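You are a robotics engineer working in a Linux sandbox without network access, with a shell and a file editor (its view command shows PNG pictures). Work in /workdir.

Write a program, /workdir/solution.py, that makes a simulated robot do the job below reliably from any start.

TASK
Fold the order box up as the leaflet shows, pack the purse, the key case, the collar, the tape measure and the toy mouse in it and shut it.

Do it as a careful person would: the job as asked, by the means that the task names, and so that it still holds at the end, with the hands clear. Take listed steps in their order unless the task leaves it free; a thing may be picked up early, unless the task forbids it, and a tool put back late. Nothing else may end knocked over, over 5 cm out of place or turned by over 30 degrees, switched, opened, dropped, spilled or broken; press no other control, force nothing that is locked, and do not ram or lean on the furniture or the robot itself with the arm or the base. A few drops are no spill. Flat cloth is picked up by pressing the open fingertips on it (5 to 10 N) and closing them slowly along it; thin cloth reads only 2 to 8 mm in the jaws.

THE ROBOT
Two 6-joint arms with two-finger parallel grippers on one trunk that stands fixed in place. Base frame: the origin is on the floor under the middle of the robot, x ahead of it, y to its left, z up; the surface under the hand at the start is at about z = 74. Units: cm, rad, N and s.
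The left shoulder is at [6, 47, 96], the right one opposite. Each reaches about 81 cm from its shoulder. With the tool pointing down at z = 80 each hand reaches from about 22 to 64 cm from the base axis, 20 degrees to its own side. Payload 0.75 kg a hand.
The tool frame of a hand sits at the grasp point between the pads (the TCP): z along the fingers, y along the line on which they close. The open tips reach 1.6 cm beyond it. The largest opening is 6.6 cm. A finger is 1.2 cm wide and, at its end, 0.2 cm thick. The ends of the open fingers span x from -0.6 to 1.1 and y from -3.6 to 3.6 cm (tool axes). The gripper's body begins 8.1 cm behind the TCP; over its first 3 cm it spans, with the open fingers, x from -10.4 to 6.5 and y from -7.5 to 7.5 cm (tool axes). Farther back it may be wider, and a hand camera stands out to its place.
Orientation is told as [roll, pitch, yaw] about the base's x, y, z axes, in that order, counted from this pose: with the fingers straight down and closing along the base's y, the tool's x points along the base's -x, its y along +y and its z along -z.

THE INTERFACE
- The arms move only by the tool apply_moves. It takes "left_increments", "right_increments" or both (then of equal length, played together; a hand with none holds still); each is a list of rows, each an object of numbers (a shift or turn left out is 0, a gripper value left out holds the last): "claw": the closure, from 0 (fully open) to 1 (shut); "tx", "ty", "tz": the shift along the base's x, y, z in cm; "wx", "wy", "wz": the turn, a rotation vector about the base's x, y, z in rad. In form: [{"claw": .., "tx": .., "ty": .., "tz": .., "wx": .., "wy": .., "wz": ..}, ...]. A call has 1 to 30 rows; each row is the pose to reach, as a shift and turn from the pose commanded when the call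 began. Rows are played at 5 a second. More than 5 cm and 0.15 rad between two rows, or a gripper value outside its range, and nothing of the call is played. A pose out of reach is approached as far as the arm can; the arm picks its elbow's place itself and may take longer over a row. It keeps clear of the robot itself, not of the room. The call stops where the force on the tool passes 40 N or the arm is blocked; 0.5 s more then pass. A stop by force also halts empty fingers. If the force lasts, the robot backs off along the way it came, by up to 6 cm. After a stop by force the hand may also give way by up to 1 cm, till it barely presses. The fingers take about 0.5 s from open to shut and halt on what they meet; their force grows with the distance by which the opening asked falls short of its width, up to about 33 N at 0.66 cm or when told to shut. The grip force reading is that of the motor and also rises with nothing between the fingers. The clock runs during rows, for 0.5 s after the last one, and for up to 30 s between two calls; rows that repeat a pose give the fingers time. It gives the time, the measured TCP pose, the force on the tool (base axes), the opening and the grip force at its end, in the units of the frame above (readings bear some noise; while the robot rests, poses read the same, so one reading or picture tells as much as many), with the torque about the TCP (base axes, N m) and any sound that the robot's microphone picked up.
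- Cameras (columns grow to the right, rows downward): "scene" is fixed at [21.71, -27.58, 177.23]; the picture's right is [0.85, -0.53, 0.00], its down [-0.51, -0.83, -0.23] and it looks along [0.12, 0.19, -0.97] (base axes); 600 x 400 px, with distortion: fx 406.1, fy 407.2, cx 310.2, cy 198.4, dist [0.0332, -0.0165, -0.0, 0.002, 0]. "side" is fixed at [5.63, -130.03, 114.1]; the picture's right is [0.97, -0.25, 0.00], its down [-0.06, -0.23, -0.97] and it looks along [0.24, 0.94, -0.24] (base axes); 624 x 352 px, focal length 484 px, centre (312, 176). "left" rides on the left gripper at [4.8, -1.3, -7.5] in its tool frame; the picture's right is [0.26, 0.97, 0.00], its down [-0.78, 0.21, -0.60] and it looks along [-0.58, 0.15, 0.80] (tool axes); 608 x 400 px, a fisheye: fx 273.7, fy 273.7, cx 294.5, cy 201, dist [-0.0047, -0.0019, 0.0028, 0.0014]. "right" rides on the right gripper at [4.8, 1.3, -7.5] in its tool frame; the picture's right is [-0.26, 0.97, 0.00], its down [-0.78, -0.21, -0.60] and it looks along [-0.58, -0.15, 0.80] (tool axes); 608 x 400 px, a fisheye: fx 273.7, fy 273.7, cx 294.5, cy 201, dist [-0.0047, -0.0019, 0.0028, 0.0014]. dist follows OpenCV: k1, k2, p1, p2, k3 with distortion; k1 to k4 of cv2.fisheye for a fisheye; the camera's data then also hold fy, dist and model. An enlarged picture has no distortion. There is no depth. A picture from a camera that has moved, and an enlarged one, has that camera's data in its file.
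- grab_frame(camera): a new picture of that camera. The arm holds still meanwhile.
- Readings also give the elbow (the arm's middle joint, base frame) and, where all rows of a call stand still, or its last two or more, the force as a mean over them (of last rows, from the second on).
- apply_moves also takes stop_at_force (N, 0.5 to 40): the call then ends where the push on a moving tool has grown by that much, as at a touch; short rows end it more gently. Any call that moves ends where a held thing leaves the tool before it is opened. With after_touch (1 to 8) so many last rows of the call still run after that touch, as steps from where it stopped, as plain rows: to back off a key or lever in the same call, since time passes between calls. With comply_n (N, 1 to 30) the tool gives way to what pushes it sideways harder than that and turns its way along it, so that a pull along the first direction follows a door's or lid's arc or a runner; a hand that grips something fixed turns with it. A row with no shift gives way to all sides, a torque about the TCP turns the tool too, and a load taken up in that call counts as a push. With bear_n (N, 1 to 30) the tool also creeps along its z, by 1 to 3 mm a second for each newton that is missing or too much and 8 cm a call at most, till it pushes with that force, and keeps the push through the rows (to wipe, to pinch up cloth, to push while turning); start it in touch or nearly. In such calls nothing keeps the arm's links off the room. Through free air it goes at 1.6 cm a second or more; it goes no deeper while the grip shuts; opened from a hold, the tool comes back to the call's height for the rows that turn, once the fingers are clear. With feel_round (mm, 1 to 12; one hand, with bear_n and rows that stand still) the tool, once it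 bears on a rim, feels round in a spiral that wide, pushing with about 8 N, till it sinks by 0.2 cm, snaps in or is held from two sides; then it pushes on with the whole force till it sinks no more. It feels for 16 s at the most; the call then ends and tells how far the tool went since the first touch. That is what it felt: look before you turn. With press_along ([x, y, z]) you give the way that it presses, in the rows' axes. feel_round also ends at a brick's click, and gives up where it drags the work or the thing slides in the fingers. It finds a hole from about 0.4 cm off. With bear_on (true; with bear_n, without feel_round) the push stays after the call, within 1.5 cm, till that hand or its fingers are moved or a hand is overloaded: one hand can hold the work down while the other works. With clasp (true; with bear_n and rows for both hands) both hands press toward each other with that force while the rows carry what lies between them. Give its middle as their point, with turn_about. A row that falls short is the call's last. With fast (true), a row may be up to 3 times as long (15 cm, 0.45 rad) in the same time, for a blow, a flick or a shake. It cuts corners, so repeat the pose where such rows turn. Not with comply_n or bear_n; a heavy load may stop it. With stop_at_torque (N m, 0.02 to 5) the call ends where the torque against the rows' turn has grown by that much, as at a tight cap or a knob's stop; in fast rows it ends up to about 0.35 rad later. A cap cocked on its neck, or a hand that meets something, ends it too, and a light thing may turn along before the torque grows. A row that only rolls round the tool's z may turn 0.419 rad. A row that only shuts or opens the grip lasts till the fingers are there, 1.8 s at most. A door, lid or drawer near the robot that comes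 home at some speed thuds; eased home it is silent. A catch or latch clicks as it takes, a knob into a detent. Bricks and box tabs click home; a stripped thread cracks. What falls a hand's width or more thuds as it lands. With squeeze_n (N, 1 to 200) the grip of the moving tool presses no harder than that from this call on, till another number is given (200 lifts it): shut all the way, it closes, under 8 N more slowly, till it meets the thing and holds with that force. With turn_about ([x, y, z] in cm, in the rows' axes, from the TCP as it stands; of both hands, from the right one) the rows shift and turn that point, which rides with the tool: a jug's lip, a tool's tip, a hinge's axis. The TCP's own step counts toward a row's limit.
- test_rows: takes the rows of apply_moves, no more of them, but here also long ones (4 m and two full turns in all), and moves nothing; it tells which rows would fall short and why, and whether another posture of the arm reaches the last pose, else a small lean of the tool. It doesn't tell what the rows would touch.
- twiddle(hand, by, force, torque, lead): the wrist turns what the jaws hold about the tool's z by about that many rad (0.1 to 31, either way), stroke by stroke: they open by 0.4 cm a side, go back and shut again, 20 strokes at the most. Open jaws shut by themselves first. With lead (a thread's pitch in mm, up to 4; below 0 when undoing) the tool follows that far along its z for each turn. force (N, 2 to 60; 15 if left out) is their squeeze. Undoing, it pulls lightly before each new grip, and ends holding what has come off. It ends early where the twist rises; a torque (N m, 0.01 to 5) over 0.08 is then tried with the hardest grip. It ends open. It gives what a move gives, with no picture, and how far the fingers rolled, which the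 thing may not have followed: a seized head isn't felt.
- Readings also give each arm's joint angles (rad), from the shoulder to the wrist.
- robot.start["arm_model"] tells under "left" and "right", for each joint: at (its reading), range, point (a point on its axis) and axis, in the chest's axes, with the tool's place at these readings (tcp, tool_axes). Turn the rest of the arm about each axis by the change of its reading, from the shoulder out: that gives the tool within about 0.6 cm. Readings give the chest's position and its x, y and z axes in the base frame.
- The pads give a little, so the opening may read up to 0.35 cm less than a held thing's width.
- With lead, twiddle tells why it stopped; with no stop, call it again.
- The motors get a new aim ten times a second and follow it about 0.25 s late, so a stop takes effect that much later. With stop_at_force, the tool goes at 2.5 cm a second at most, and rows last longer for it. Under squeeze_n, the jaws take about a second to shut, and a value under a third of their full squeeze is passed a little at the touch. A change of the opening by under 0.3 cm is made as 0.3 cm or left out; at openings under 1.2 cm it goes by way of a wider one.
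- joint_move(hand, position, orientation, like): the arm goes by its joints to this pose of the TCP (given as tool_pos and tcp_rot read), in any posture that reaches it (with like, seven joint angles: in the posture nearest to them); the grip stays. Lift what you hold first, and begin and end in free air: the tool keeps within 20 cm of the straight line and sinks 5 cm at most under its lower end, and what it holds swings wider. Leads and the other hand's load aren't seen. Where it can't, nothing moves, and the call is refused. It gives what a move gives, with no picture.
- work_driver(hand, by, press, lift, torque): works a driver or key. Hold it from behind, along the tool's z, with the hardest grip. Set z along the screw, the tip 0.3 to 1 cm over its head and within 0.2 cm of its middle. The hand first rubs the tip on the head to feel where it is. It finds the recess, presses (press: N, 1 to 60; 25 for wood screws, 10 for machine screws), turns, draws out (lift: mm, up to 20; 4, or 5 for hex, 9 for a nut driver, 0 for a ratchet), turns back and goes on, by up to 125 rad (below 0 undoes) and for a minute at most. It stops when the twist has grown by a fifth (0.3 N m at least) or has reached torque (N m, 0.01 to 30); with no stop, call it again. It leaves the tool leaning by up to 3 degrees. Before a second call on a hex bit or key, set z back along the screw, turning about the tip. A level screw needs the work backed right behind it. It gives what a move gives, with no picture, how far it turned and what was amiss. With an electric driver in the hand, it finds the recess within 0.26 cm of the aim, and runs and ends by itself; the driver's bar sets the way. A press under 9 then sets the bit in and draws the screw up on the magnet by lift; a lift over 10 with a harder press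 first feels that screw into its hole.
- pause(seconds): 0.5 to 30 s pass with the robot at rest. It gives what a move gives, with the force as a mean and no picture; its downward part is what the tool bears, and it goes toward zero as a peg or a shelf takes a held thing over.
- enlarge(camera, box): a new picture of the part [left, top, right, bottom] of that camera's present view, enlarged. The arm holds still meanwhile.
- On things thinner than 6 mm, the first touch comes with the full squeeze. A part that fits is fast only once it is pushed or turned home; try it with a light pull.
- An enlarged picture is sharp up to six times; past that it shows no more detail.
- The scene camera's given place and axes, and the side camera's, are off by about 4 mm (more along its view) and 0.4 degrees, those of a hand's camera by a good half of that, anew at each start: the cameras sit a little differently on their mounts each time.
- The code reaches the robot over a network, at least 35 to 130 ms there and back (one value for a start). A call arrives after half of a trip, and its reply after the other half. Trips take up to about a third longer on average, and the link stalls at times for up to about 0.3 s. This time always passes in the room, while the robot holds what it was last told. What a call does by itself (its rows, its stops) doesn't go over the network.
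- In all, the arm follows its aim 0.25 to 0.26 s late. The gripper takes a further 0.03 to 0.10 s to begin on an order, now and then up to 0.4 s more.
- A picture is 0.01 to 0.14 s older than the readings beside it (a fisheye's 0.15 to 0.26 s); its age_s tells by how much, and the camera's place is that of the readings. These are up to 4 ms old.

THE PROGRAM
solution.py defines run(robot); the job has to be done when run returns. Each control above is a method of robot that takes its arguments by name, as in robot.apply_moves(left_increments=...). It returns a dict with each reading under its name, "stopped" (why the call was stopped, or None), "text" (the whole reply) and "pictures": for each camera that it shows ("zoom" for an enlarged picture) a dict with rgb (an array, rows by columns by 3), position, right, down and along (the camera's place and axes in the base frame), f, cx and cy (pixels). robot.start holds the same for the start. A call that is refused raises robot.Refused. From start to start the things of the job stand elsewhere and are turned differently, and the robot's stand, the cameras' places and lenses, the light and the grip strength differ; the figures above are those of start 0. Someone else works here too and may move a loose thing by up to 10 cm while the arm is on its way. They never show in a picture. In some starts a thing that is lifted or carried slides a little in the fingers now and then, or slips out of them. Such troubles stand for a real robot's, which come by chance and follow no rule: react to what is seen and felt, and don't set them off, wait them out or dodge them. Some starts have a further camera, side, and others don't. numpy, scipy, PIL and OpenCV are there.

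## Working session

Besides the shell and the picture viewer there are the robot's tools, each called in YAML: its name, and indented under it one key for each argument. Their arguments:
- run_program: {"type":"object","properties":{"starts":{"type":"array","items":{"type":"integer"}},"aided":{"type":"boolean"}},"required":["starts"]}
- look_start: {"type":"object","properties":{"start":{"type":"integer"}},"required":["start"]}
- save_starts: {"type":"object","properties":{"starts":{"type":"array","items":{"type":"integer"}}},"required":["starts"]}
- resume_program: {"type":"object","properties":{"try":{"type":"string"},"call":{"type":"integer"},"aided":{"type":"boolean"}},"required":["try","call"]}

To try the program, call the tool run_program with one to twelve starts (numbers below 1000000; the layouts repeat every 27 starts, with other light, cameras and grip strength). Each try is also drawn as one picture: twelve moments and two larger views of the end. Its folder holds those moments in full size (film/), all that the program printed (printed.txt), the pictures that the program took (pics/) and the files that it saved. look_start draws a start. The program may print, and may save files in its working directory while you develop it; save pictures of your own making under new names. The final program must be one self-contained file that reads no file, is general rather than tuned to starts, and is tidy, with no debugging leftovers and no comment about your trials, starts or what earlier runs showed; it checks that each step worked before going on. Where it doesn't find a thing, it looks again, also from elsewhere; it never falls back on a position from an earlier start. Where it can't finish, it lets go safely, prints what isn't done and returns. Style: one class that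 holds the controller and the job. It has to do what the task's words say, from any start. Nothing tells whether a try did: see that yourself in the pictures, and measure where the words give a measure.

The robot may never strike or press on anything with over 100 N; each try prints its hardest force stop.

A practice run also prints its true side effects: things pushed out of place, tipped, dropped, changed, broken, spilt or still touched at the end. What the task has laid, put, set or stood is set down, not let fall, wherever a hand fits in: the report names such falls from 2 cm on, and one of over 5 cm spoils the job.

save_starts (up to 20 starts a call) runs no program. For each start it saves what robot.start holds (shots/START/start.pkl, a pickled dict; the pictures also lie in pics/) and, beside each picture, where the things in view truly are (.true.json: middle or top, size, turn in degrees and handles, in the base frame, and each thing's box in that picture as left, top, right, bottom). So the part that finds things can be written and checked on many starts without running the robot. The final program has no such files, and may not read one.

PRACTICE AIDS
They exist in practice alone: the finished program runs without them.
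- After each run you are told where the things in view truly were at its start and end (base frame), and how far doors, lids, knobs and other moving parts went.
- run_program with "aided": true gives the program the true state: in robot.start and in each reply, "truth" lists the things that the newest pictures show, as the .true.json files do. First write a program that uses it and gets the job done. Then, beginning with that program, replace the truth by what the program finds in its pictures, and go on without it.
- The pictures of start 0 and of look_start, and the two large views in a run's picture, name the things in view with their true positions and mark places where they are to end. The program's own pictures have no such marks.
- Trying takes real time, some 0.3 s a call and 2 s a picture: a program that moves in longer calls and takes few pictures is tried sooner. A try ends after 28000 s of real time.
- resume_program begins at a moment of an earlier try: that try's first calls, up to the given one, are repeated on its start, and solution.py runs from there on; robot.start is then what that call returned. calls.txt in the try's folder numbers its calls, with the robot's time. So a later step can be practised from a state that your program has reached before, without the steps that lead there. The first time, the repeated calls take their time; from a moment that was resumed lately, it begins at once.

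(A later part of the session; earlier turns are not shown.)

run_program:
  starts: [144,146,139,138]
  aided: true

```text
start 144: the program ran to its end; ended at 372 s after 207 calls; force stops 0; side effects: none; picture: runs/119_start144/film.png
truly, at the start (base frame, cm): order box middle [32.7, -17.2, 74.1], turned 160.0 degrees; purse middle [41.8, 8.5, 74.9], turned -178.0 degrees; order box inside top [32.7, -17.3, 74.2], turned 160.0 degrees; key case middle [43.4, 18.1, 74.9], turned 5.0 degrees; collar middle [25.2, 20.1, 74.8], turned -68.0 degrees; tape measure middle [57.0, 13.1, 74.8], turned -50.0 degrees; toy mouse middle [56.8, 0.8, 74.9], turned -140.0 degrees; order box left side middle [43.8, -21.2, 74.1], turned to -0.0 degrees (shut 90.0, open 0.0); order box front wall middle [36.5, -6.6, 74.1], turned to -0.0 degrees (shut 90.0, open 0.0); order box left front ear middle [47.6, -10.7, 74.1], turned to -0.0 degrees (shut 90.0, open 0.0); order box wall top middle [37.5, -3.9, 74.1], turned to -0.0 degrees (shut 90.0, open 0.0); order box inner wall middle [38.5, -1.2, 74.1], turned to -0.0 degrees (shut 90.0, open 0.0); order box back wall middle [28.9, -27.7, 74.1], turned to -0.0 degrees (shut 90.0, open 0.0); order box left back ear middle [40.0, -31.6, 74.1], turned to 0.0 degrees (shut 90.0, open 0.0); order box right side middle [21.6, -13.1, 74.1], turned to -0.0 degrees (shut 90.0, open 0.0); order box right front ear middle [25.5, -2.7, 74.1], turned to -0.0 degrees (shut 90.0, open 0.0)
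truly, at the end (base frame, cm): order box middle [32.3, -17.3, 74.1], turned 160.0 degrees; purse middle [46.3, 20.5, 74.9], turned -170.0 degrees; order box inside top [32.3, -17.4, 74.2], turned 160.0 degrees; key case middle [35.2, 20.1, 76.8], turned -90.0 degrees; collar middle [25.2, 20.1, 74.8], turned -68.0 degrees; tape measure middle [57.0, 13.1, 74.8], turned -50.0 degrees; toy mouse middle [29.7, 19.4, 74.9], turned 166.0 degrees; thumb nut middle [28.8, 44.0, 74.8], turned -90.0 degrees; oil bottle middle [22.3, -63.3, 77.9], turned -90.0 degrees; end stop middle [28.8, 53.2, 74.7], turned -90.0 degrees; order box lid flap middle [21.5, -47.8, 74.1], turned to -0.0 degrees (shut 90.0, open 0.0); brass h type middle [28.8, 35.5, 75.1], turned -90.0 degrees; order box left lid wing middle [35.1, -42.0, 74.1], turned to 0.0 degrees (shut 90.0, open 0.0); order box lid middle [25.0, -38.0, 74.1], turned to 0.0 degrees (shut 90.0, open 0.0); brass paw type middle [28.8, 30.0, 75.1], turned -90.0 degrees; type holder middle [42.8, 49.5, 76.0], turned -90.0 degrees
truly, parts that move: order box left side turns from 90 (shut) to 0 (open) degrees: -0 at the start, -0 to -0 on the way, 0 at the end; order box front wall turns from 90 (shut) to 0 (open) degrees: -0 at the start, -0.1 to -0 on the way, 0 at the end; order box left front ear turns from 90 (shut) to 0 (open) degrees: -0 at the start, -0 to 0.1 on the way, 0.1 at the end; order box wall top turns from 90 (shut) to 0 (open) degrees: -0 at the start, -0.1 to -0 on the way, -0.1 at the end; order box inner wall turns from 90 (shut) to 0 (open) degrees: -0 at the start, -0 to 0.2 on the way, 0 at the end; order box back wall turns from 90 (shut) to 0 (open) degrees: -0 at the start, -0 to -0 on the way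, -0 at the end; order box left back ear turns from 90 (shut) to 0 (open) degrees: 0 at the start, 0 to 0.1 on the way, 0.1 at the end; order box right side turns from 90 (shut) to 0 (open) degrees: -0 at the start, -0 to -0 on the way, 0 at the end

start 146: the program ran to its end; ended at 417 s after 237 calls; force stops 0; side effects: none; picture: runs/119_start146/film.png
truly, at the start (base frame, cm): order box middle [42.0, -13.2, 74.1], turned 174.0 degrees; purse middle [30.1, 19.1, 74.9], turned 159.0 degrees; order box inside top [41.9, -13.4, 74.2], turned 174.0 degrees; key case middle [60.1, 8.2, 74.9], turned 128.0 degrees; collar middle [39.5, 12.8, 74.8], turned -150.0 degrees; tape measure middle [29.3, 7.9, 74.8], turned -112.0 degrees; toy mouse middle [51.6, 15.4, 74.9], turned 7.0 degrees; order box right side middle [30.2, -11.9, 74.1], turned to 0.0 degrees (shut 90.0, open 0.0); order box front wall middle [43.2, -2.1, 74.1], turned to -0.0 degrees (shut 90.0, open 0.0); order box back wall middle [40.7, -24.3, 74.1], turned to -0.0 degrees (shut 90.0, open 0.0); order box wall top middle [43.5, 0.8, 74.1], turned to -0.0 degrees (shut 90.0, open 0.0); order box right front ear middle [31.5, -0.9, 74.1], turned to -0.0 degrees (shut 90.0, open 0.0); order box left side middle [53.7, -14.5, 74.1], turned to 0.0 degrees (shut 90.0, open 0.0); order box right back ear middle [29.0, -23.0, 74.1], turned to 0.0 degrees (shut 90.0, open 0.0); order box inner wall middle [43.8, 3.7, 74.1], turned to -0.0 degrees (shut 90.0, open 0.0); order box left front ear middle [54.9, -3.5, 74.1], turned to -0.0 degrees (shut 90.0, open 0.0)
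truly, at the end (base frame, cm): order box middle [41.2, -13.5, 74.1], turned 174.0 degrees; purse middle [48.3, 30.2, 74.9], turned 169.0 degrees; order box inside top [41.2, -13.6, 74.2], turned 174.0 degrees; key case middle [35.2, 31.4, 74.9], turned 108.0 degrees; collar middle [47.7, 20.0, 74.8], turned -139.0 degrees; tape measure middle [53.9, 16.0, 74.8], turned -103.0 degrees; toy mouse middle [40.2, 19.8, 74.9], turned 14.0 degrees; end stop middle [28.8, 48.2, 74.7], turned -90.0 degrees; thumb nut middle [28.8, 39.0, 74.8], turned -90.0 degrees; oil bottle middle [22.3, -68.3, 77.9], turned -90.0 degrees; brass h type middle [28.8, 30.5, 75.1], turned -90.0 degrees; order box lid flap middle [38.0, -45.7, 74.1], turned to 0.1 degrees (shut 90.0, open 0.0); type holder middle [42.8, 44.5, 76.0], turned -90.0 degrees; order box right lid wing middle [28.1, -34.7, 74.1], turned to 0.0 degrees (shut 90.0, open 0.0); brass paw type middle [28.8, 25.0, 75.1], turned -90.0 degrees; order box lid middle [39.0, -35.4, 74.1], turned to 0.0 degrees (shut 90.0, open 0.0)
truly, parts that move: order box right side turns from 90 (shut) to 0 (open) degrees: 0 at the start, 0 to 0 on the way, -0 at the end; order box front wall turns from 90 (shut) to 0 (open) degrees: -0 at the start, -0.1 to -0 on the way, 0 at the end; order box back wall turns from 90 (shut) to 0 (open) degrees: -0 at the start, -0 to -0 on the way, -0 at the end; order box wall top turns from 90 (shut) to 0 (open) degrees: -0 at the start, -0.1 to -0 on the way, -0.1 at the end; order box right front ear turns from 90 (shut) to 0 (open) degrees: -0 at the start, -0 to 0.1 on the way, 0.1 at the end; order box left side turns from 90 (shut) to 0 (open) degrees: 0 at the start, 0 to 0 on the way, 0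 at the end; order box right back ear turns from 90 (shut) to 0 (open) degrees: 0 at the start, 0 to 0.1 on the way, 0.1 at the end; order box inner wall turns from 90 (shut) to 0 (open) degrees: -0 at the start, -0 to 0.2 on the way, 0.1 at the end

start 139: the program crashed; ended at 291 s after 162 calls; force stops 0; side effects: none; picture: runs/119_start139/film.png
truly, at the start (base frame, cm): order box middle [42.6, -7.2, 74.1], turned 177.0 degrees; purse middle [69.6, 16.9, 74.9], turned -94.0 degrees; order box inside top [42.6, -7.3, 74.2], turned 177.0 degrees; key case middle [57.1, 29.5, 74.9], turned 137.0 degrees; collar middle [30.9, 17.5, 74.8], turned 144.0 degrees; tape measure middle [48.4, 18.5, 74.8], turned -140.0 degrees; toy mouse middle [58.8, 14.4, 74.9], turned -17.0 degrees; order box right side middle [30.8, -6.6, 74.1], turned to 0.0 degrees (shut 90.0, open 0.0); order box right front ear middle [31.4, 4.5, 74.1], turned to -0.0 degrees (shut 90.0, open 0.0); order box right back ear middle [30.3, -17.7, 74.1], turned to 0.0 degrees (shut 90.0, open 0.0); order box front wall middle [43.2, 4.0, 74.1], turned to -0.0 degrees (shut 90.0, open 0.0); order box back wall middle [42.0, -18.4, 74.1], turned to -0.0 degrees (shut 90.0, open 0.0); order box wall top middle [43.3, 6.9, 74.1], turned to -0.0 degrees (shut 90.0, open 0.0); order box inner wall middle [43.5, 9.8, 74.1], turned to -0.0 degrees (shut 90.0, open 0.0); order box left side middle [54.4, -7.8, 74.1], turned to 0.0 degrees (shut 90.0, open 0.0); brass paw type middle [33.8, 30.0, 75.1], turned -90.0 degrees
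truly, at the end (base frame, cm): order box middle [42.0, -7.6, 74.1], turned 177.0 degrees; purse middle [69.6, 16.9, 74.9], turned -94.0 degrees; order box inside top [42.0, -7.7, 74.2], turned 177.0 degrees; key case middle [55.6, 18.4, 74.9], turned 146.0 degrees; collar middle [30.9, 17.5, 74.8], turned 144.0 degrees; tape measure middle [48.4, 18.5, 74.8], turned -140.0 degrees; toy mouse middle [41.5, 20.1, 75.1], turned -65.0 degrees; oil bottle middle [27.3, -63.3, 77.9], turned -90.0 degrees; thumb nut middle [33.8, 44.0, 74.8], turned -90.0 degrees; end stop middle [33.8, 53.2, 74.7], turned -90.0 degrees; brass h type middle [33.8, 35.5, 75.1], turned -90.0 degrees; brass paw type middle [33.8, 30.0, 75.1], turned -90.0 degrees; dubbin tin middle [27.3, -70.5, 75.4], turned -90.0 degrees; order box lid flap middle [40.5, -39.9, 74.1], turned to 0.1 degrees (shut 90.0, open 0.0); type holder middle [47.8, 49.5, 76.0], turned -90.0 degrees; brass e type middle [41.8, 30.0, 75.1], turned -90.0 degrees
truly, parts that move: order box right side turns from 90 (shut) to 0 (open) degrees: 0 at the start, 0 to 0 on the way, -0 at the end; order box right front ear turns from 90 (shut) to 0 (open) degrees: -0 at the start, -0 to 0.1 on the way, 0.1 at the end; order box right back ear turns from 90 (shut) to 0 (open) degrees: 0 at the start, 0 to 0.1 on the way, 0.1 at the end; order box front wall turns from 90 (shut) to 0 (open) degrees: -0 at the start, -0.1 to -0 on the way, 0 at the end; order box back wall turns from 90 (shut) to 0 (open) degrees: -0 at the start, -0 to -0 on the way, -0 at the end; order box wall top turns from 90 (shut) to 0 (open) degrees: -0 at the start, -0.1 to -0 on the way, -0.1 at the end; order box inner wall turns from 90 (shut) to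 0 (open) degrees: -0 at the start, -0 to 0.2 on the way, 0.1 at the end; order box left side turns from 90 (shut) to 0 (open) degrees: 0 at the start, 0 to 0 on the way, 0 at the end
Traceback (most recent call last):
  File "solution.py", line 1705, in run
    j.lies_right(name,False)
    ~~~~~~~~~~~~^^^^^^^^^^^^
  File "solution.py", line 1013, in lies_right
    return clear and self.grasp(name).hand == 'left'
                     ~~~~~~~~~~^^^^^^
  File "solution.py", line 934, in grasp
    return self.approach(HANDS, name, place, closings)
           ~~~~~~~~~~~~~^^^^^^^^^^^^^^^^^^^^^^^^^^^^^^
  File "solution.py", line 1706, in <lambda>
    j.approach=lambda hands,n,point,closings,**k: base(hands,n,point,closings if k else [closings[pickk]],**k)
                                                  ~~~~^^^^^^^^^^^^^^^^^^^^^^^^^^^^^^^^^^^^^^^^^^^^^^^^^^^^^^^^
  File "solution.py", line 923, in approach
    raise Trouble(f'no hand reaches the {name} at {np.round(point[:2])}')
<run_path>.Trouble: no hand reaches the purse at [70. 17.]

start 138: the program ran to its end; ended at 404 s after 232 calls; force stops 0; side effects: none; picture: runs/119_start138/film.png
truly, at the start (base frame, cm): order box middle [45.4, -16.3, 74.1], turned 158.0 degrees; purse middle [25.3, -0.6, 74.9], turned -91.0 degrees; order box inside top [45.4, -16.4, 74.2], turned 158.0 degrees; key case middle [36.3, 4.8, 74.9], turned -8.0 degrees; collar middle [40.8, 20.3, 74.8], turned -110.0 degrees; tape measure middle [42.3, 12.5, 74.8], turned 33.0 degrees; toy mouse middle [51.5, 21.5, 74.9], turned -121.0 degrees; order box right side middle [34.5, -11.9, 74.1], turned to -0.0 degrees (shut 90.0, open 0.0); order box right front ear middle [38.6, -1.6, 74.1], turned to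 -0.0 degrees (shut 90.0, open 0.0); order box right back ear middle [30.4, -22.2, 74.1], turned to 0.0 degrees (shut 90.0, open 0.0); order box front wall middle [49.6, -5.9, 74.1], turned to -0.0 degrees (shut 90.0, open 0.0); brass paw type middle [28.8, 30.0, 75.1], turned -90.0 degrees; brass e type middle [36.8, 30.0, 75.1], turned -90.0 degrees; order box wall top middle [50.7, -3.2, 74.1], turned to -0.0 degrees (shut 90.0, open 0.0); order box back wall middle [41.3, -26.7, 74.1], turned to -0.0 degrees (shut 90.0, open 0.0); order box inner wall middle [51.8, -0.5, 74.1], turned to -0.0 degrees (shut 90.0, open 0.0)
truly, at the end (base frame, cm): order box middle [44.9, -16.4, 74.1], turned 158.0 degrees; purse middle [46.0, 24.6, 74.9], turned -65.0 degrees; order box inside top [44.8, -16.5, 74.2], turned 158.0 degrees; key case middle [54.9, 15.1, 74.9], turned 9.0 degrees; collar middle [40.8, 20.3, 74.8], turned -110.0 degrees; tape measure middle [33.2, 20.1, 74.8], turned 43.0 degrees; toy mouse middle [52.4, 21.7, 74.9], turned -117.0 degrees; thumb nut middle [28.8, 44.0, 74.8], turned -90.0 degrees; oil bottle middle [22.3, -63.3, 77.9], turned -90.0 degrees; end stop middle [28.8, 53.2, 74.7], turned -90.0 degrees; brass h type middle [28.8, 35.5, 75.1], turned -90.0 degrees; order box lid flap middle [33.0, -46.5, 74.1], turned to 0.1 degrees (shut 90.0, open 0.0); brass paw type middle [28.8, 30.0, 75.1], turned -90.0 degrees; type holder middle [42.8, 49.5, 76.0], turned -90.0 degrees; dubbin tin middle [22.3, -70.5, 75.4], turned -90.0 degrees; brass e type middle [36.8, 30.0, 75.1], turned -90.0 degrees
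truly, parts that move: order box right side turns from 90 (shut) to 0 (open) degrees: -0 at the start, -0 to 0.1 on the way, -0 at the end; order box right front ear turns from 90 (shut) to 0 (open) degrees: -0 at the start, -0 to -0 on the way, 0 at the end; order box right back ear turns from 90 (shut) to 0 (open) degrees: 0 at the start, 0 to 0.1 on the way, 0.1 at the end; order box front wall turns from 90 (shut) to 0 (open) degrees: -0 at the start, -0.1 to -0 on the way, 0 at the end; order box wall top turns from 90 (shut) to 0 (open) degrees: -0 at the start, -0.1 to -0 on the way, -0 at the end; order box back wall turns from 90 (shut) to 0 (open) degrees: -0 at the start, -0 to 0.1 on the way, -0 at the end; order box inner wall turns from 90 (shut) to 0 (open) degrees: -0 at the start, -0 to 0.3 on the way, 0.1 at the end; order box lid flap turns from 90 (shut) to 0 (open) degrees: 0 at the start, 0 to 0.1 on the way, 0.1 at the end
```

```bash
cd /workdir; for r in runs/119_*; do echo $r; grep -E 'TEST|Trying|FAILED' $r/log.txt | cut -c1-120; done; sed -n '/== clear_room/,/SAVED/p' runs/119_start144/log.txt | cut -c1-130
```

```text
runs/119_start138
TEST toy mouse 5 lean 0 w 4.62 miss [-0.12  0.  ] z 74.9 tilt 0
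TEST toy mouse 6 lean 0 w 4.5 miss [-0.25  0.  ] z 74.9 tilt 0
TEST toy mouse 7 lean 0 w 4.53 miss [-0.25 -0.12] z 74.9 tilt 0
TEST toy mouse 5 lean 0 w 4.62 miss [-0.25  0.  ] z 74.9 tilt 0
TEST key case 1 lean 0 w 2.94 miss [-0.25  0.25] z 74.9 tilt 0
TEST key case 5 lean 0 w 5.67 miss [-0.12  0.12] z 74.9 tilt 0
TEST purse 2 lean 0 w 4.38 miss [-0.25  0.25] z 74.9 tilt 0
TEST purse 4 lean 0 w 5.25 miss [-0.5   0.25] z 74.9 tilt 0
runs/119_start139
TEST toy mouse 5 FAILED a move was stopped: stopped in row 17 (left hand): the held thing left the tool; the commanded p
TEST toy mouse 6 lean 0 w 4.32 miss [0.12 0.38] z 75.1 tilt 146
TEST toy mouse 7 lean 0 w 4.54 miss [-0.25  0.12] z 75.1 tilt 146
TEST toy mouse 5 lean 0 w 4.56 miss [0.12 0.38] z 75.1 tilt 146
TEST key case 1 lean 0 w 2.98 miss [-0.25  0.5 ] z 74.9 tilt 0
TEST key case 5 FAILED a move was stopped: stopped in row 4 (left hand): the held thing left the tool; the commanded pos
runs/119_start144
TEST toy mouse 5 lean 0 w 4.59 miss [-0.38  0.12] z 74.9 tilt 0
TEST toy mouse 6 lean 0 w 4.54 miss [-0.12  0.38] z 74.9 tilt 0
TEST toy mouse 7 lean 0 w 4.51 miss [-0.38  0.25] z 74.9 tilt 0
TEST toy mouse 5 FAILED the toy mouse is not in the fingers
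TEST key case 1 lean 0 w 2.94 miss [0.62 0.  ] z 76.0 tilt 26
TEST key case 5 lean 0 w 4.29 miss [0. 0.] z 76.8 tilt 90
TEST purse 2 lean 0 w 4.43 miss [-0.25 -0.12] z 74.9 tilt 0
TEST purse 4 lean 0 w 5.21 miss [0.   0.25] z 74.9 tilt 0
runs/119_start146
TEST toy mouse 5 lean 0 w 4.62 miss [-0.38 -0.12] z 74.9 tilt 0
TEST toy mouse 6 lean 0 w 4.5 miss [-0.25 -0.38] z 74.9 tilt 0
TEST toy mouse 7 lean 0 w 4.6 miss [-0.25  0.  ] z 74.9 tilt 0
TEST toy mouse 5 lean 0 w 4.6 miss [-0.5  -0.12] z 74.9 tilt 0
TEST key case 1 lean -29 w 2.95 miss [-0.12  0.12] z 74.9 tilt 0
TEST key case 5 lean 0 w 5.7 miss [-0.5  0. ] z 74.9 tilt 0
TEST purse 2 lean -8 w 4.38 miss [-0.88  0.38] z 74.9 tilt 0
TEST purse 4 lean 0 w 5.2 miss [-0.25  0.  ] z 74.9 tilt 0
== clear_room
  room ['collar', 'key case', 'tape measure', 'purse', 'toy mouse']
  see collar [ 0.   -0.12] 0.89
  see key case [ 0.   -0.12] 0.85
  see tape measure [0. 0.] 0.94
  see purse [0. 0.] 0.92
  pick purse left lean 0 w 4.2 shift [0.   0.12] 0 score 0.93 steep
  width 4.13
  put purse [51.5 20. ] lean 0 lift 3.1
  see purse [0.   0.12] 0.92
  see toy mouse [-0.12 -0.12] 0.85
  pick toy mouse left lean -29 w 4.5 shift [0.12 0.  ] -3 score 0.79 
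  width 4.62
  put toy mouse [41.  24.5] lean -29 lift 3.3
  see toy mouse [-0.12  0.12] 0.87
  room []
look 100 t180 [ 32.21 -17.61 -19.72] err [-0.25 -0.25] 0.3 q244/244
SAVED clear_room call 100 t 180.1
```

```bash
cd /workdir; ls; ls dev; wc -l src/*; cat dev/final.sh; cat dev/mk.sh
```

```text
__pycache__
dev
k.pkl
pics
runs
shots
solution.py
src
start0
__pycache__
after.py
before.py
blank.png
col.py
devbase.py
dry.py
dry2.py
dry3.py
dry4.py
e1.py
e10.py
e11.py
e12.py
e13.py
e14.py
e15.py
e16.py
e17.py
e18.py
e19.py
e2.py
e20.py
e21.py
e22.py
e23.py
e24.py
e25.py
e26.py
e27.py
e28.py
e29.py
e3.py
e30.py
e31.py
e32.py
e33.py
e34.py
e35.py
e36.py
e4.py
e40.py
e41.py
e5.py
e6.py
e7.py
e8.py
e9.py
final.py
final.sh
final_093.py
final_110.py
fit0.py
fit1.py
fit2.py
kin.py
kin2.py
kinc.py
lay.py
lib.py
lib0.py
lib1.py
m0.png
m1.png
m2.png
mk.sh
mont.py
mouse_set.pkl
patch.py
ref.txt
same.py
set74.py
src_074
src_086
src_087
src_090
src_092
src_093
src_108
src_110
util.py
v.png
walls.py
x1.py
x10.py
x11.py
x12.py
x13.py
x2.py
x3.py
x4.py
x5.py
x6.py
x7.py
x8.py
x9.py
x9_full.py
  200 src/00_head.py
  273 src/10_arms.py
  317 src/20_sight.py
  246 src/25_goods.py
  364 src/30_fold.py
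  190 src/40_job.py
    3 src/90_tail.py
 1593 total
#!/bin/bash
cd /workdir; cat src/*.py | grep -v '#D$' > ${1:-solution.py}; python3 -m py_compile ${1:-solution.py}
#!/bin/bash
cd /workdir; cat src/[0-8]*.py dev/devbase.py dev/$1.py > solution.py; python3 -m py_compile solution.py
```

```bash
cd /workdir; cat src/00_head.py src/10_arms.py
```

```text
"""Folds the order box, packs the five goods in it and shuts it.

Units are cm, rad and s.  The box frame (u, v, z) has its origin under the middle of the base
panel, u across the box, v toward the front wall and z up from the table.
"""
import contextlib
import itertools
import re
from types import SimpleNamespace

import cv2
import numpy as np
from scipy import ndimage
from scipy.optimize import least_squares
from scipy.spatial.transform import Rotation

HANDS = ('left', 'right')
UP = np.array([0., 0., 1.])
HOME = np.diag([-1., 1., -1.])      # tool axes at roll = pitch = yaw = 0
JOINTS = [0, 1, 3, 4, 5, 6]         # the third reading belongs to no joint
ROW = ('tx', 'ty', 'tz', 'wx', 'wy', 'wz')
OPEN = 6.6
TIP = np.array([0.25, 0., 1.6])     # middle between the fingertips, in tool axes
CARD = 0.15
FREE = np.zeros(3)                  # no push
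STIFFNESS = np.array([150, 290, 450, 95, 95, 20.]) * 100    # of the joints, N cm per rad

# Points on the outside of the shut fingers and of the gripper's body, in tool axes.
FINGERS = np.array([(.25 + side * (.6 + flare), finger * (.01 + out * (.2 + flare)), 1.6 - back)
                    for back in (0, .8, 1.6, 2.4, 3.5, 5, 6.5, 8) for flare in [.36 * min(back, 6.5)]
                    for side in (-1, 0, 1) for finger in (-1, 1) for out in (0, 1)])
BODY = np.array([*itertools.product((-2.5, 2.5), (-7.5, -4, 0, 4, 7.5), (-8.1, -11)),
                 *itertools.product((-10.4, -6), (-3, 0, 3), (-9.5, -15)),
                 *itertools.product((4.5, 6.5), (-3, 0, 3), (-7.5, -11))])
FLY_X = 51.                         # the hands travel sideways no farther out than this
WORK = (53, 57, 63.5, 64), (17.5, 9, 7, -99)       # x and y of the line that the folding keeps to the right of

# The panels of the blank: what each hangs on, the way it lies from its crease, and its outline, which begins
# on that crease and runs anticlockwise.  Those on the far side (u > 0) are mirrored to the near side.
PANELS = {
    'base': (None, (0, 0), ((9.1, -8.45), (9.1, 8.45))),
    'front wall': ('base', (0, 1), ((9., 8.45), (9., 13.8))),
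    'wall top': ('front wall', (0, 1), ((8.9, 13.8), (8.9, 14.3))),
    'inner wall': ('wall top', (0, 1), ((8.9, 14.3), (8.58, 19.69), (6.9, 19.69), (6.6, 19.89), (3.6, 19.89),
                                        (3.3, 19.69))),
    'back wall': ('base', (0, -1), ((-9., -8.45), (-9., -14.))),
    'lid': ('back wall', (0, -1), ((-8.8, -14.), (-8.8, -30.1))),
    'flap': ('lid', (0, -1), ((-8.3, -30.1), (-7.1, -34.7))),
    'far wall': ('base', (1, 0), ((9.1, -8.2), (14.53, -8.2), (14.53, 8.25), (9.1, 8.25))),
    'far front ear': ('far wall', (0, 1), ((14.39, 8.25), (14.39, 12.25), (13.38, 14.29), (9.3, 14.29), (9.3, 8.25))),
    'far back ear': ('far wall', (0, -1), ((9.3, -8.2), (9.3, -14.09), (13.35, -14.09), (14.38, -12.08),
                                           (14.38, -8.2))),
    'far wing': ('lid', (1, 0), ((8.8, -29.59), (13.45, -27.73), (13.46, -19.5), (12.55, -17.67), (11.58, -16.18),
                                 (10.57, -15.1), (9.75, -14.58), (8.8, -14.3))),
}
for _name, (_parent, _way, _outline) in list(PANELS.items()):
    _mirrored = tuple((-u, v) for u, v in _outline[::-1])
    if _name.startswith('far'):
        PANELS[_name.replace('far', 'near')] = (_parent.replace('far', 'near'), (-_way[0], _way[1]), _mirrored)
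    else:
        PANELS[_name] = (_parent, _way, _outline + _mirrored)

# Colours are log(red / green) and log(blue / green) against the white card.
WOOD, MAT = np.array([.165, -.27]), np.array([.3, -.04])
# The goods in the order of packing: size, squareness of the outline, colour and its spread, range of
# brightness, and their place in the box.
GOODS = {name: SimpleNamespace(size=size, squareness=squareness, colour=colour, spread=spread, light=light, slot=slot)
         for name, size, squareness, colour, spread, light, slot in (
             ('toy mouse', (4.5, 2.6), 2, (.04, -.035), .14, (.22, .8), (0, 0)),
             ('key case', (5.6, 3.), 7, (-.44, -.29), .36, (.15, .9), (4.6, -3.4)),
             ('purse', (5., 4.2), 7, (-.33, .39), .4, (.15, .9), (-4.6, -3.2)),
             ('tape measure', (4.1, 4.1), 2, (.24, -1.05), .45, (.45, 1.3), (4.3, 2.7)),
             ('collar', (4., 4.), 2, (.56, -.03), .26, (.1, .6), (-4.3, 2.7)))}

# An arm's errors: zero, play and sag of each joint, then shift and turn of its camera's mount.
ERROR_MEAN = np.r_[np.zeros(12), np.radians([0, .2, .5, 0, 0, 0]), np.zeros(6)]
ERROR_SPREAD = np.r_[np.radians([1, 1, 1, 2.5, 1.5, 2.5]), np.radians([.08, .08, .08, .15, .1, .25]),
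                     np.radians([.01, .6, 1, 1, 1, .01]), [.22] * 3, [.0045] * 3]


def spacing():
    """Weights on the panels' corners for points every half centimetre round them and just beyond; and their counts."""
    outlines = [np.array(outline) for _, _, outline in PANELS.values()]
    corners, weights, counts = iter(np.eye(sum(map(len, outlines)))), [], []
    for outline in outlines:
        own, before = [next(corners) for _ in outline], len(weights)
        for k in range(len(outline)):
            count = int(2 * np.linalg.norm(outline[k] - outline[k - 1])) + 1
            weights += [[own[k - 1] + (own[k] - own[k - 1]) * (step + more) / count for more in (.5, .6)]
                        for step in range(count)]
        counts.append(len(weights) - before)
    return *np.moveaxis(weights, 1, 0), counts


BETWEEN = spacing()


class Trouble(Exception):
    """A step did not work out."""


def unit(v):
    return np.asarray(v, float) / np.linalg.norm(v)


def turn(rotvec):
    return cv2.Rodrigues(np.asarray(rotvec, float))[0]


def rotvec(matrix):
    return Rotation.from_matrix(matrix).as_rotvec()


def axes(fingers, closing):
    """Tool axes with the fingers along one direction, closing as nearly as can be along another."""
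    z = unit(fingers)
    y = unit(closing - z * (z @ closing))
    return np.c_[np.cross(y, z), y, z]


def project(cam, points):
    x, y, z = np.moveaxis((points - cam.position) @ cam.axes, -1, 0)
    k = cam.dist
    if cam.model == 'fisheye':
        r = np.hypot(x, y) + 1e-12
        t = np.minimum(np.arctan2(r, z), 1.5)
        gain = t * (1 + k[0] * t ** 2 + k[1] * t ** 4 + k[2] * t ** 6 + k[3] * t ** 8) / r
        x, y = x * gain, y * gain
    else:
        x, y = x / np.maximum(z, 1e-3), y / np.maximum(z, 1e-3)
        if k is not None:
            r = np.minimum(x * x + y * y, 2)
            gain = 1 + k[0] * r + k[1] * r ** 2 + k[4] * r ** 3
            x, y = (x * gain + 2 * k[2] * x * y + k[3] * (r + 2 * x * x),
                    y * gain + 2 * k[3] * x * y + k[2] * (r + 2 * y * y))
    return np.stack([cam.cx + cam.fx * x, cam.cy + cam.fy * y], -1)


def nudged(cam, change):
    """The camera shifted by change[:3] and turned by change[3:]."""
    return SimpleNamespace(**{**vars(cam), 'position': cam.position + change[:3],
                              'axes': turn(change[3:]) @ cam.axes})


def plan(scale, low=(10, -75), high=(85, 55)):
    """A grid of points on the table's plan, so many to the centimetre; rows run along x."""
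    return np.stack(np.meshgrid(*(np.arange(a, b, 1 / scale) for a, b in zip(low, high)), indexing='ij'), -1)


def contrast(tint, light, size):
    """How much each point differs from what lies so many points round it."""
    shade = np.clip(128 + 100 * np.dstack([tint, .3 * np.log(light)]), 0, 255).astype(np.uint8)
    return np.linalg.norm(shade.astype(float) - cv2.medianBlur(shade, size), axis=-1) / 100


def match(values, pattern):
    """The sum of the values under a pattern, for each of its places."""
    return cv2.matchTemplate(values.astype(np.float32), pattern.astype(np.float32), cv2.TM_CCORR)


def sample(image, pixels):
    """The picture's colours at these places; black beyond its border."""
    return np.stack([ndimage.map_coordinates(image[..., k], [pixels[..., 1], pixels[..., 0]], order=1)
                     for k in range(3)], -1)


class BoxJob:
    """The controller of the two arms and the job that they do."""

    def __init__(self, robot):
        self.robot = robot
        self.table = 74.
        self.box = np.array([40., 0, 0])        # x, y and yaw of the base panel
        self.folds = dict.fromkeys(PANELS, 0.)      # degrees by which each panel is turned up
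        self.scene_error = np.zeros(6)
        self.scene = self.camera(robot.start['pictures']['scene'])
        self.views = []                 # pictures of the flat blank, for the calibration
        self.places = []                # where the blank lay in them
        self.touches = []               # joint readings of fingertips that press on it
        self.white = {}                 # the card's colour in each camera
        self.heights = None             # of what stands about, over the plan of the table
        self.standing = False           # whether the box's walls are up
        self.goods = {}                 # x, y and yaw of each
        self.holder = None              # the hand that presses the box on the table
        self.carrying = False
        self.clicks = 0                 # heard so far
        self.leaflet = 99.              # x of the foot of the leaflet behind the work
        self.arms = {}
        for hand in HANDS:
            model = robot.start['arm_model'][hand]
            chest = np.array(robot.start['chest position'], float)
            axis = np.array(model['axis'], float)[JOINTS]
            self.arms[hand] = SimpleNamespace(
                at=np.array(model['at'])[JOINTS], limits=np.array(model['range'])[JOINTS],
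                point=np.array(model['point'])[JOINTS] + chest, axis=axis / np.linalg.norm(axis, axis=1)[:, None],
                tcp=np.array(model['tcp']) + chest,
                tool=Rotation.from_matrix(np.array(model['tool_axes']).T).as_matrix(),
                error=ERROR_MEAN.copy(), way=np.ones(6), opening=OPEN, lost=True, parked=False)
        self.take(robot.start)

    # ---------------------------------------------------------------- arms

    def take(self, reply):
        self.reply = reply
        self.clicks += sum(line.count('click') for line in reply['text'].splitlines() if line.startswith('heard'))
        for hand, arm in self.arms.items():
            arm.read = np.array(reply[hand + '_joint angles'])[JOINTS]

    def forward(self, arm, q):
        """TCP, tool axes, Jacobian and the weight on each joint, at joint angles q."""
        rot, shift, points, ways = np.eye(3), np.zeros(3), [], []
        for point, axis, angle in zip(arm.point, arm.axis, q - arm.at):
            points.append(rot @ point + shift)
            ways.append(rot @ axis)
            step = turn(ways[-1] * angle)
            rot, shift = step @ rot, step @ (shift - points[-1]) + points[-1]
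        tcp, points, ways = rot @ arm.tcp + shift, np.array(points), np.array(ways)
        weight = np.zeros(6)
        for mass, centre, carriers in ((.35, points[2], 2), (.65, points[4], 3), (.25, tcp, 5)):
            weight[:carriers] -= mass * np.cross(ways, centre - points)[:carriers, 2] / 100
        return SimpleNamespace(tcp=tcp, tool=rot @ arm.tool, points=points, weight=weight,
                               jacobian=np.vstack([np.cross(ways, tcp - points).T, ways.T]))

    def inverse(self, arm, tcp, tool, q):
        """Joint angles near q for this pose, or None."""
        q, scale = np.array(q, float), np.array([1, 1, 1, 30, 30, 30.])
        for _ in range(50):
            now = self.forward(arm, q)
            miss = np.r_[tcp - now.tcp, rotvec(tool @ now.tool.T)] * scale
            if np.abs(miss).max() < 2e-3:
                break
            jac = now.jacobian * scale[:, None]
            step = np.linalg.solve(jac.T @ jac + .3 * np.eye(6), jac.T @ miss)
            q += step * min(1, .3 / np.abs(step).max())
        inside = (q > arm.limits[:, 0] + .03).all() and (q < arm.limits[:, 1] - .03).all()
        return q if inside and np.abs(miss).max() < .05 and q[2] > .3 else None

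    def posture(self, hand, tcp, tool):
        """The joint angles, with the elbow up and the forearm unrolled, for a pose; or None."""
        arm = self.arms[hand]
        was, out = arm.point[4] - arm.point[1], tcp - np.linalg.norm(arm.tcp - arm.point[4]) * tool[:, 2] - arm.point[1]
        if np.linalg.norm(out) > np.linalg.norm(arm.point[[1, 4]] - arm.point[2], axis=1).sum() + 1:
            return None
        waist = arm.at[0] + arm.axis[0, 2] * np.arctan2(np.cross(was, out)[2], was[:2] @ out[:2])
        q = np.array([waist, .4, 1.4, 0, 1.2, 0])
        pose = self.forward(arm, q)
        q[5] = np.clip(rotvec(tool @ pose.tool.T) @ pose.jacobian[3:, 5], -2.9, 2.9)
        q = self.inverse(arm, tcp, tool, q)
        return q if q is not None and abs(q[3]) < 1.75 and q[4] > .15 else None

    def reaches(self, hand, point, tool):
        """Whether the fingertips come to a point with elbow and wrist still bent, and some roll to spare."""
        postures = (self.posture(hand, point - tool @ TIP - tool[:, 2] * back, tool) for back in (0, 8))
        return all(q is not None and q[2] > .42 and q[4] > .25 and abs(q[5]) < 2.8 for q in postures)

    @staticmethod
    def deviation(error, way, weight):
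        """How far the joints truly stand from their readings."""
        return error[:6] + error[6:12] * way + error[12:18] * weight

    @staticmethod
    def lag(way, weight):
        """How far the joints' readings come to rest from their aim, by friction and weight."""
        forth = np.array([-3, -4 + 16 * weight[1], -2, -4, -4, -3])
        back = np.array([3, 5 + 75 * weight[1], 14, 4, 4, 3])
        return ((way > 0) * forth + (way < 0) * back) / 1000

    def angles(self, hand):
        arm = self.arms[hand]
        return arm.read + self.deviation(arm.error, arm.way, self.forward(arm, arm.read).weight)

    def tip(self, hand, finger=0):
        """Where a fingertip (finger = 1 or -1, on the tool's y) or the middle between them is."""
        now = self.forward(self.arms[hand], self.angles(hand))
        return now.tcp + now.tool @ (TIP + [0, finger * self.arms[hand].opening / 2, 0])

    def aim(self, hand, finger=0):
        """Where it has been sent."""
        arm = self.arms[hand]
        return arm.goal[0] + arm.goal[1] @ (TIP + [0, finger * arm.opening / 2, 0])

    def synchronise(self, hand, rise=1.):
        """Rises a little by a move to an absolute pose, so that the commanded pose is known."""
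        arm = self.arms[hand]
        now = self.forward(arm, arm.read)
        place = now.tcp + rise * UP
        self.take(self.robot.joint_move(hand=hand, position=place.tolist(),
                                        orientation=Rotation.from_matrix(now.tool @ HOME).as_euler('xyz').tolist()))
        arm.command = self.inverse(arm, place, now.tool, arm.read)
        if arm.command is None:
            arm.command = arm.read.copy()
        arm.origin, arm.lost = (place, now.tool), False
        self.settle(hand)

    def settle(self, hand):
        """Takes the hand's present pose for its goal."""
        arm = self.arms[hand]
        arm.last = self.angles(hand)
        now = self.forward(arm, arm.last)
        arm.goal, arm.push = (now.tcp, now.tool), FREE

    def line(self, hand, stops, finger=0, step=1.5):
        """Poses along straight lines through stops of (fingertip, tool axes, opening, push); None keeps one."""
        arm = self.arms[hand]
        was, poses = (self.aim(hand, finger), arm.goal[1], arm.opening, arm.push), []
        for stop in stops:
            stop = (*stop, None, None, None) if isinstance(stop, tuple) else (stop, None, None, None)
            to = tuple(old if new is None else new for old, new in zip(was, stop))
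            swing = rotvec(to[1] @ was[1].T)
            count = int(max(np.linalg.norm(to[0] - was[0]) / step, np.linalg.norm(swing) / .08,
                            abs(to[2] - was[2]) / (2 * step), np.linalg.norm(to[3] - was[3]) / 6)) + 1
            for share in np.arange(1, count + 1) / count:
                point, opening, push = (was[k] + (to[k] - was[k]) * share for k in (0, 2, 3))
                tool = turn(swing * share) @ was[1]
                lever = tool @ (TIP + [0, finger * opening / 2, 0])
                poses.append((point - lever, tool, opening, np.r_[push, np.cross(lever, push)]))
            was = to
        return poses

    def commands(self, hand, poses):
        """The joint aims that bring the hand truly along these poses, with their pushes."""
        arm = self.arms[hand]
        q, last, way, plan = self.angles(hand), arm.last, arm.way, []
        for tcp, tool, opening, wrench in poses:
            q = self.inverse(arm, tcp, tool, q)
            if q is None:
                raise Trouble(f'the {hand} hand does not reach {tcp.round(1)}')
            pose = self.forward(arm, q)
            strain = pose.jacobian.T @ wrench / STIFFNESS
            moving = np.abs(q + .3 * strain - last) > .0015
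            new_way = np.where(moving, np.sign(q + .3 * strain - last), way)
            friction = [self.deviation(arm.error, w, pose.weight) + self.lag(w, pose.weight) for w in (way, new_way)]
            if not plan and (new_way != way)[1:3].any():     # take up the friction before setting off
                plan.append((arm.command + friction[0] - friction[1], arm.opening))
            way, last = new_way, np.where(moving, q + .3 * strain, last)
            before, aim = plan[-1][0] if plan else arm.command, q + strain - friction[1]
            shift, swing = np.linalg.norm((pose.jacobian @ (aim - before)).reshape(2, 3), axis=1)
            plan += [(part, opening) for part in np.linspace(before, aim, int(max(shift / 4.8, swing / .145)) + 2)[1:]]
        return plan, way, last

    def play(self, paths, rest=0, **options):
        """Moves the hands together along their poses and rests there for so many rows."""
        plans = {}
        for hand, poses in paths.items():
            arm = self.arms[hand]
            plans[hand], arm.way, arm.last = self.commands(hand, poses)
            arm.goal, arm.push, arm.parked = poses[-1][:2], poses[-1][3][:3], False
        count, first, slips = max(map(len, plans.values())) + rest, 0, 0
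        while first < count:
            standing = {hand: [(arm.command, None)] for hand, arm in self.arms.items()}
            rows = {hand: self.rows(hand, [plan[min(k, len(plan) - 1)] for k in range(first, min(first + 30, count))])
                    for hand, plan in plans.items()}
            stop = self.send(rows, **options)
            if not stop:
                first += 30
                continue
            # Card that touches both fingers passes for a held thing, and the robot stops when it lets go.
            slip, slips = re.search(r'row (\d+).*held thing left', stop), slips + 1
            if not slip or self.carrying or slips > 6:
                for hand, arm in self.arms.items():
                    arm.way = np.zeros(6)
                    self.settle(hand)
                raise Trouble(f'a move was stopped: {stop}')
            first, plans = first + int(slip[1]) - 1, {**standing, **plans}

    def rows(self, hand, plan):
        """The rows of one call for these joint aims and openings."""
        arm, rows = self.arms[hand], []
        for arm.command, opening in plan:
            pose = self.forward(arm, arm.command)
            row = np.r_[pose.tcp - arm.origin[0], rotvec(pose.tool @ arm.origin[1].T)]
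            rows.append(dict(zip(ROW, row.round(6).tolist())))
            if opening not in (None, arm.opening):
                rows[-1]['claw'], arm.opening = float(np.clip(1 - opening / OPEN, 0, 1)), opening
        arm.origin = pose.tcp, pose.tool
        return rows

    def send(self, rows, **options):
        """Plays rows; if they fail, it tells why, and both hands' aims are then where they stand."""
        try:
            self.take(self.robot.apply_moves(**{hand + '_increments': rows[hand] for hand in rows}, **options))
            stop = self.reply['stopped']
            for short in re.finditer(r'short by ([\d.]+) cm and ([\d.]+) rad', self.reply['text']):
                stop = stop or (short[0] if float(short[1]) > 1 or float(short[2]) > .1 else None)
                for hand in rows:
                    self.arms[hand].lost = True
        except self.robot.Refused as refusal:
            stop = str(refusal)
        if stop:
            for hand, arm in self.arms.items():
                pose = self.forward(arm, arm.read)
                arm.command, arm.origin, arm.lost = arm.read.copy(), (pose.tcp, pose.tool), True
                arm.opening = self.width(hand)
        return stop

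    def width(self, hand):
        return float(np.clip(self.reply[hand + '_grip_width'], 0, OPEN))

    def move(self, hand, *stops, finger=0, step=1.5, rest=0, **options):
        self.play({hand: self.line(hand, stops, finger, step)}, rest, **options)

    def flight(self, hand, point, tool, opening=None, finger=0, step=4.):
        """Poses of a flight through free air: the wrist unwinds, and the hand keeps back from the leaflets."""
        def straight(one, other):
            return np.linspace(one, other, int(np.ceil(abs(one[0] - other[0]) / 2.5)) + 1)[1:]

        arm = self.arms[hand]
        if arm.lost:
            self.synchronise(hand)
        opening = arm.opening if opening is None else opening
        tcp = point - tool @ (TIP + [0, finger * opening / 2, 0])
        start, end = self.angles(hand), self.posture(hand, tcp, tool)
        if end is None:
            raise Trouble(f'the {hand} hand does not reach {tcp.round(1)}')
        begin = self.forward(arm, start)
        first, last = (np.minimum(place, [FLY_X, np.inf, np.inf]) for place in (begin.tcp, tcp))
        speeds = [self.forward(arm, start + (end - start) * share).jacobian @ (end - start) for share in (0, .5, 1)]
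        count = int(max(max(np.linalg.norm(s[:3]) / step, np.linalg.norm(s[3:]) / .125) for s in speeds)) + 2
        poses = [(place, begin.tool, arm.opening) for place in straight(begin.tcp, first)]
        for share in np.arange(1, count + 1) / count:
            pose, place = self.forward(arm, start + (end - start) * share), first + (last - first) * share
            poses.append((np.r_[place[:2], max(place[2], pose.tcp[2])], pose.tool,
                          arm.opening + (opening - arm.opening) * share))
        poses += [(place, tool, opening) for place in straight(last, tcp)]
        return [(*pose, np.zeros(6)) for pose in poses]

    def fly(self, hand, point, tool, opening=None, finger=0, rest=0):
        self.play({hand: self.flight(hand, point, tool, opening, finger)}, rest)

    def grip(self, hand, opening, newtons, rows=1):
        """Closes the fingers toward an opening, no harder than that; gives the opening they come to."""
        self.send({hand: [{'claw': 1 - opening / OPEN}] * rows}, squeeze_n=newtons)
        self.arms[hand].opening = self.width(hand)
        return self.arms[hand].opening

    def wait(self, seconds):
        self.take(self.robot.pause(seconds=seconds))

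    def park(self, *hands):
        """Draws the hands back and takes them out of the scene camera's view of the work."""
        hands, low = [hand for hand in hands if not self.arms[hand].parked], {}
        for hand in hands:
            fingers, height = self.arms[hand].goal[1][:, 2], self.aim(hand)[2] - self.table
            if height < 8:
                low[hand] = self.line(hand, [(self.aim(hand) + .6 * UP, None, None, FREE),
                                             self.aim(hand) + (9 - height) * fingers / min(fingers[2], -.7)], step=2.5)
        if low:
            self.play(low)
        if hands:
            self.play({hand: self.flight(hand, np.array([26, 46 if hand == 'left' else -52, self.table + 27]), HOME)
                       for hand in hands}, rest=1)
        for hand in hands:
            self.arms[hand].parked = True
            self.holder = None if hand == self.holder else self.holder

    def let_go(self):
        """Opens the fingers and parks the hands."""
        self.carrying = False
        for hand in HANDS:
            if not self.arms[hand].parked:
                self.grip(hand, min(OPEN, self.width(hand) + 1), 200)
                self.settle(hand)
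        try:
            self.park(*HANDS)
        except Trouble:     # no straight way leads out of this posture
            for hand in HANDS:
                self.synchronise(hand, 0 if self.arms[hand].parked else 12)
            self.park(*HANDS)

    def recover(self, trouble):
        print(f'Trying again, as {trouble}.')
        self.let_go()
```

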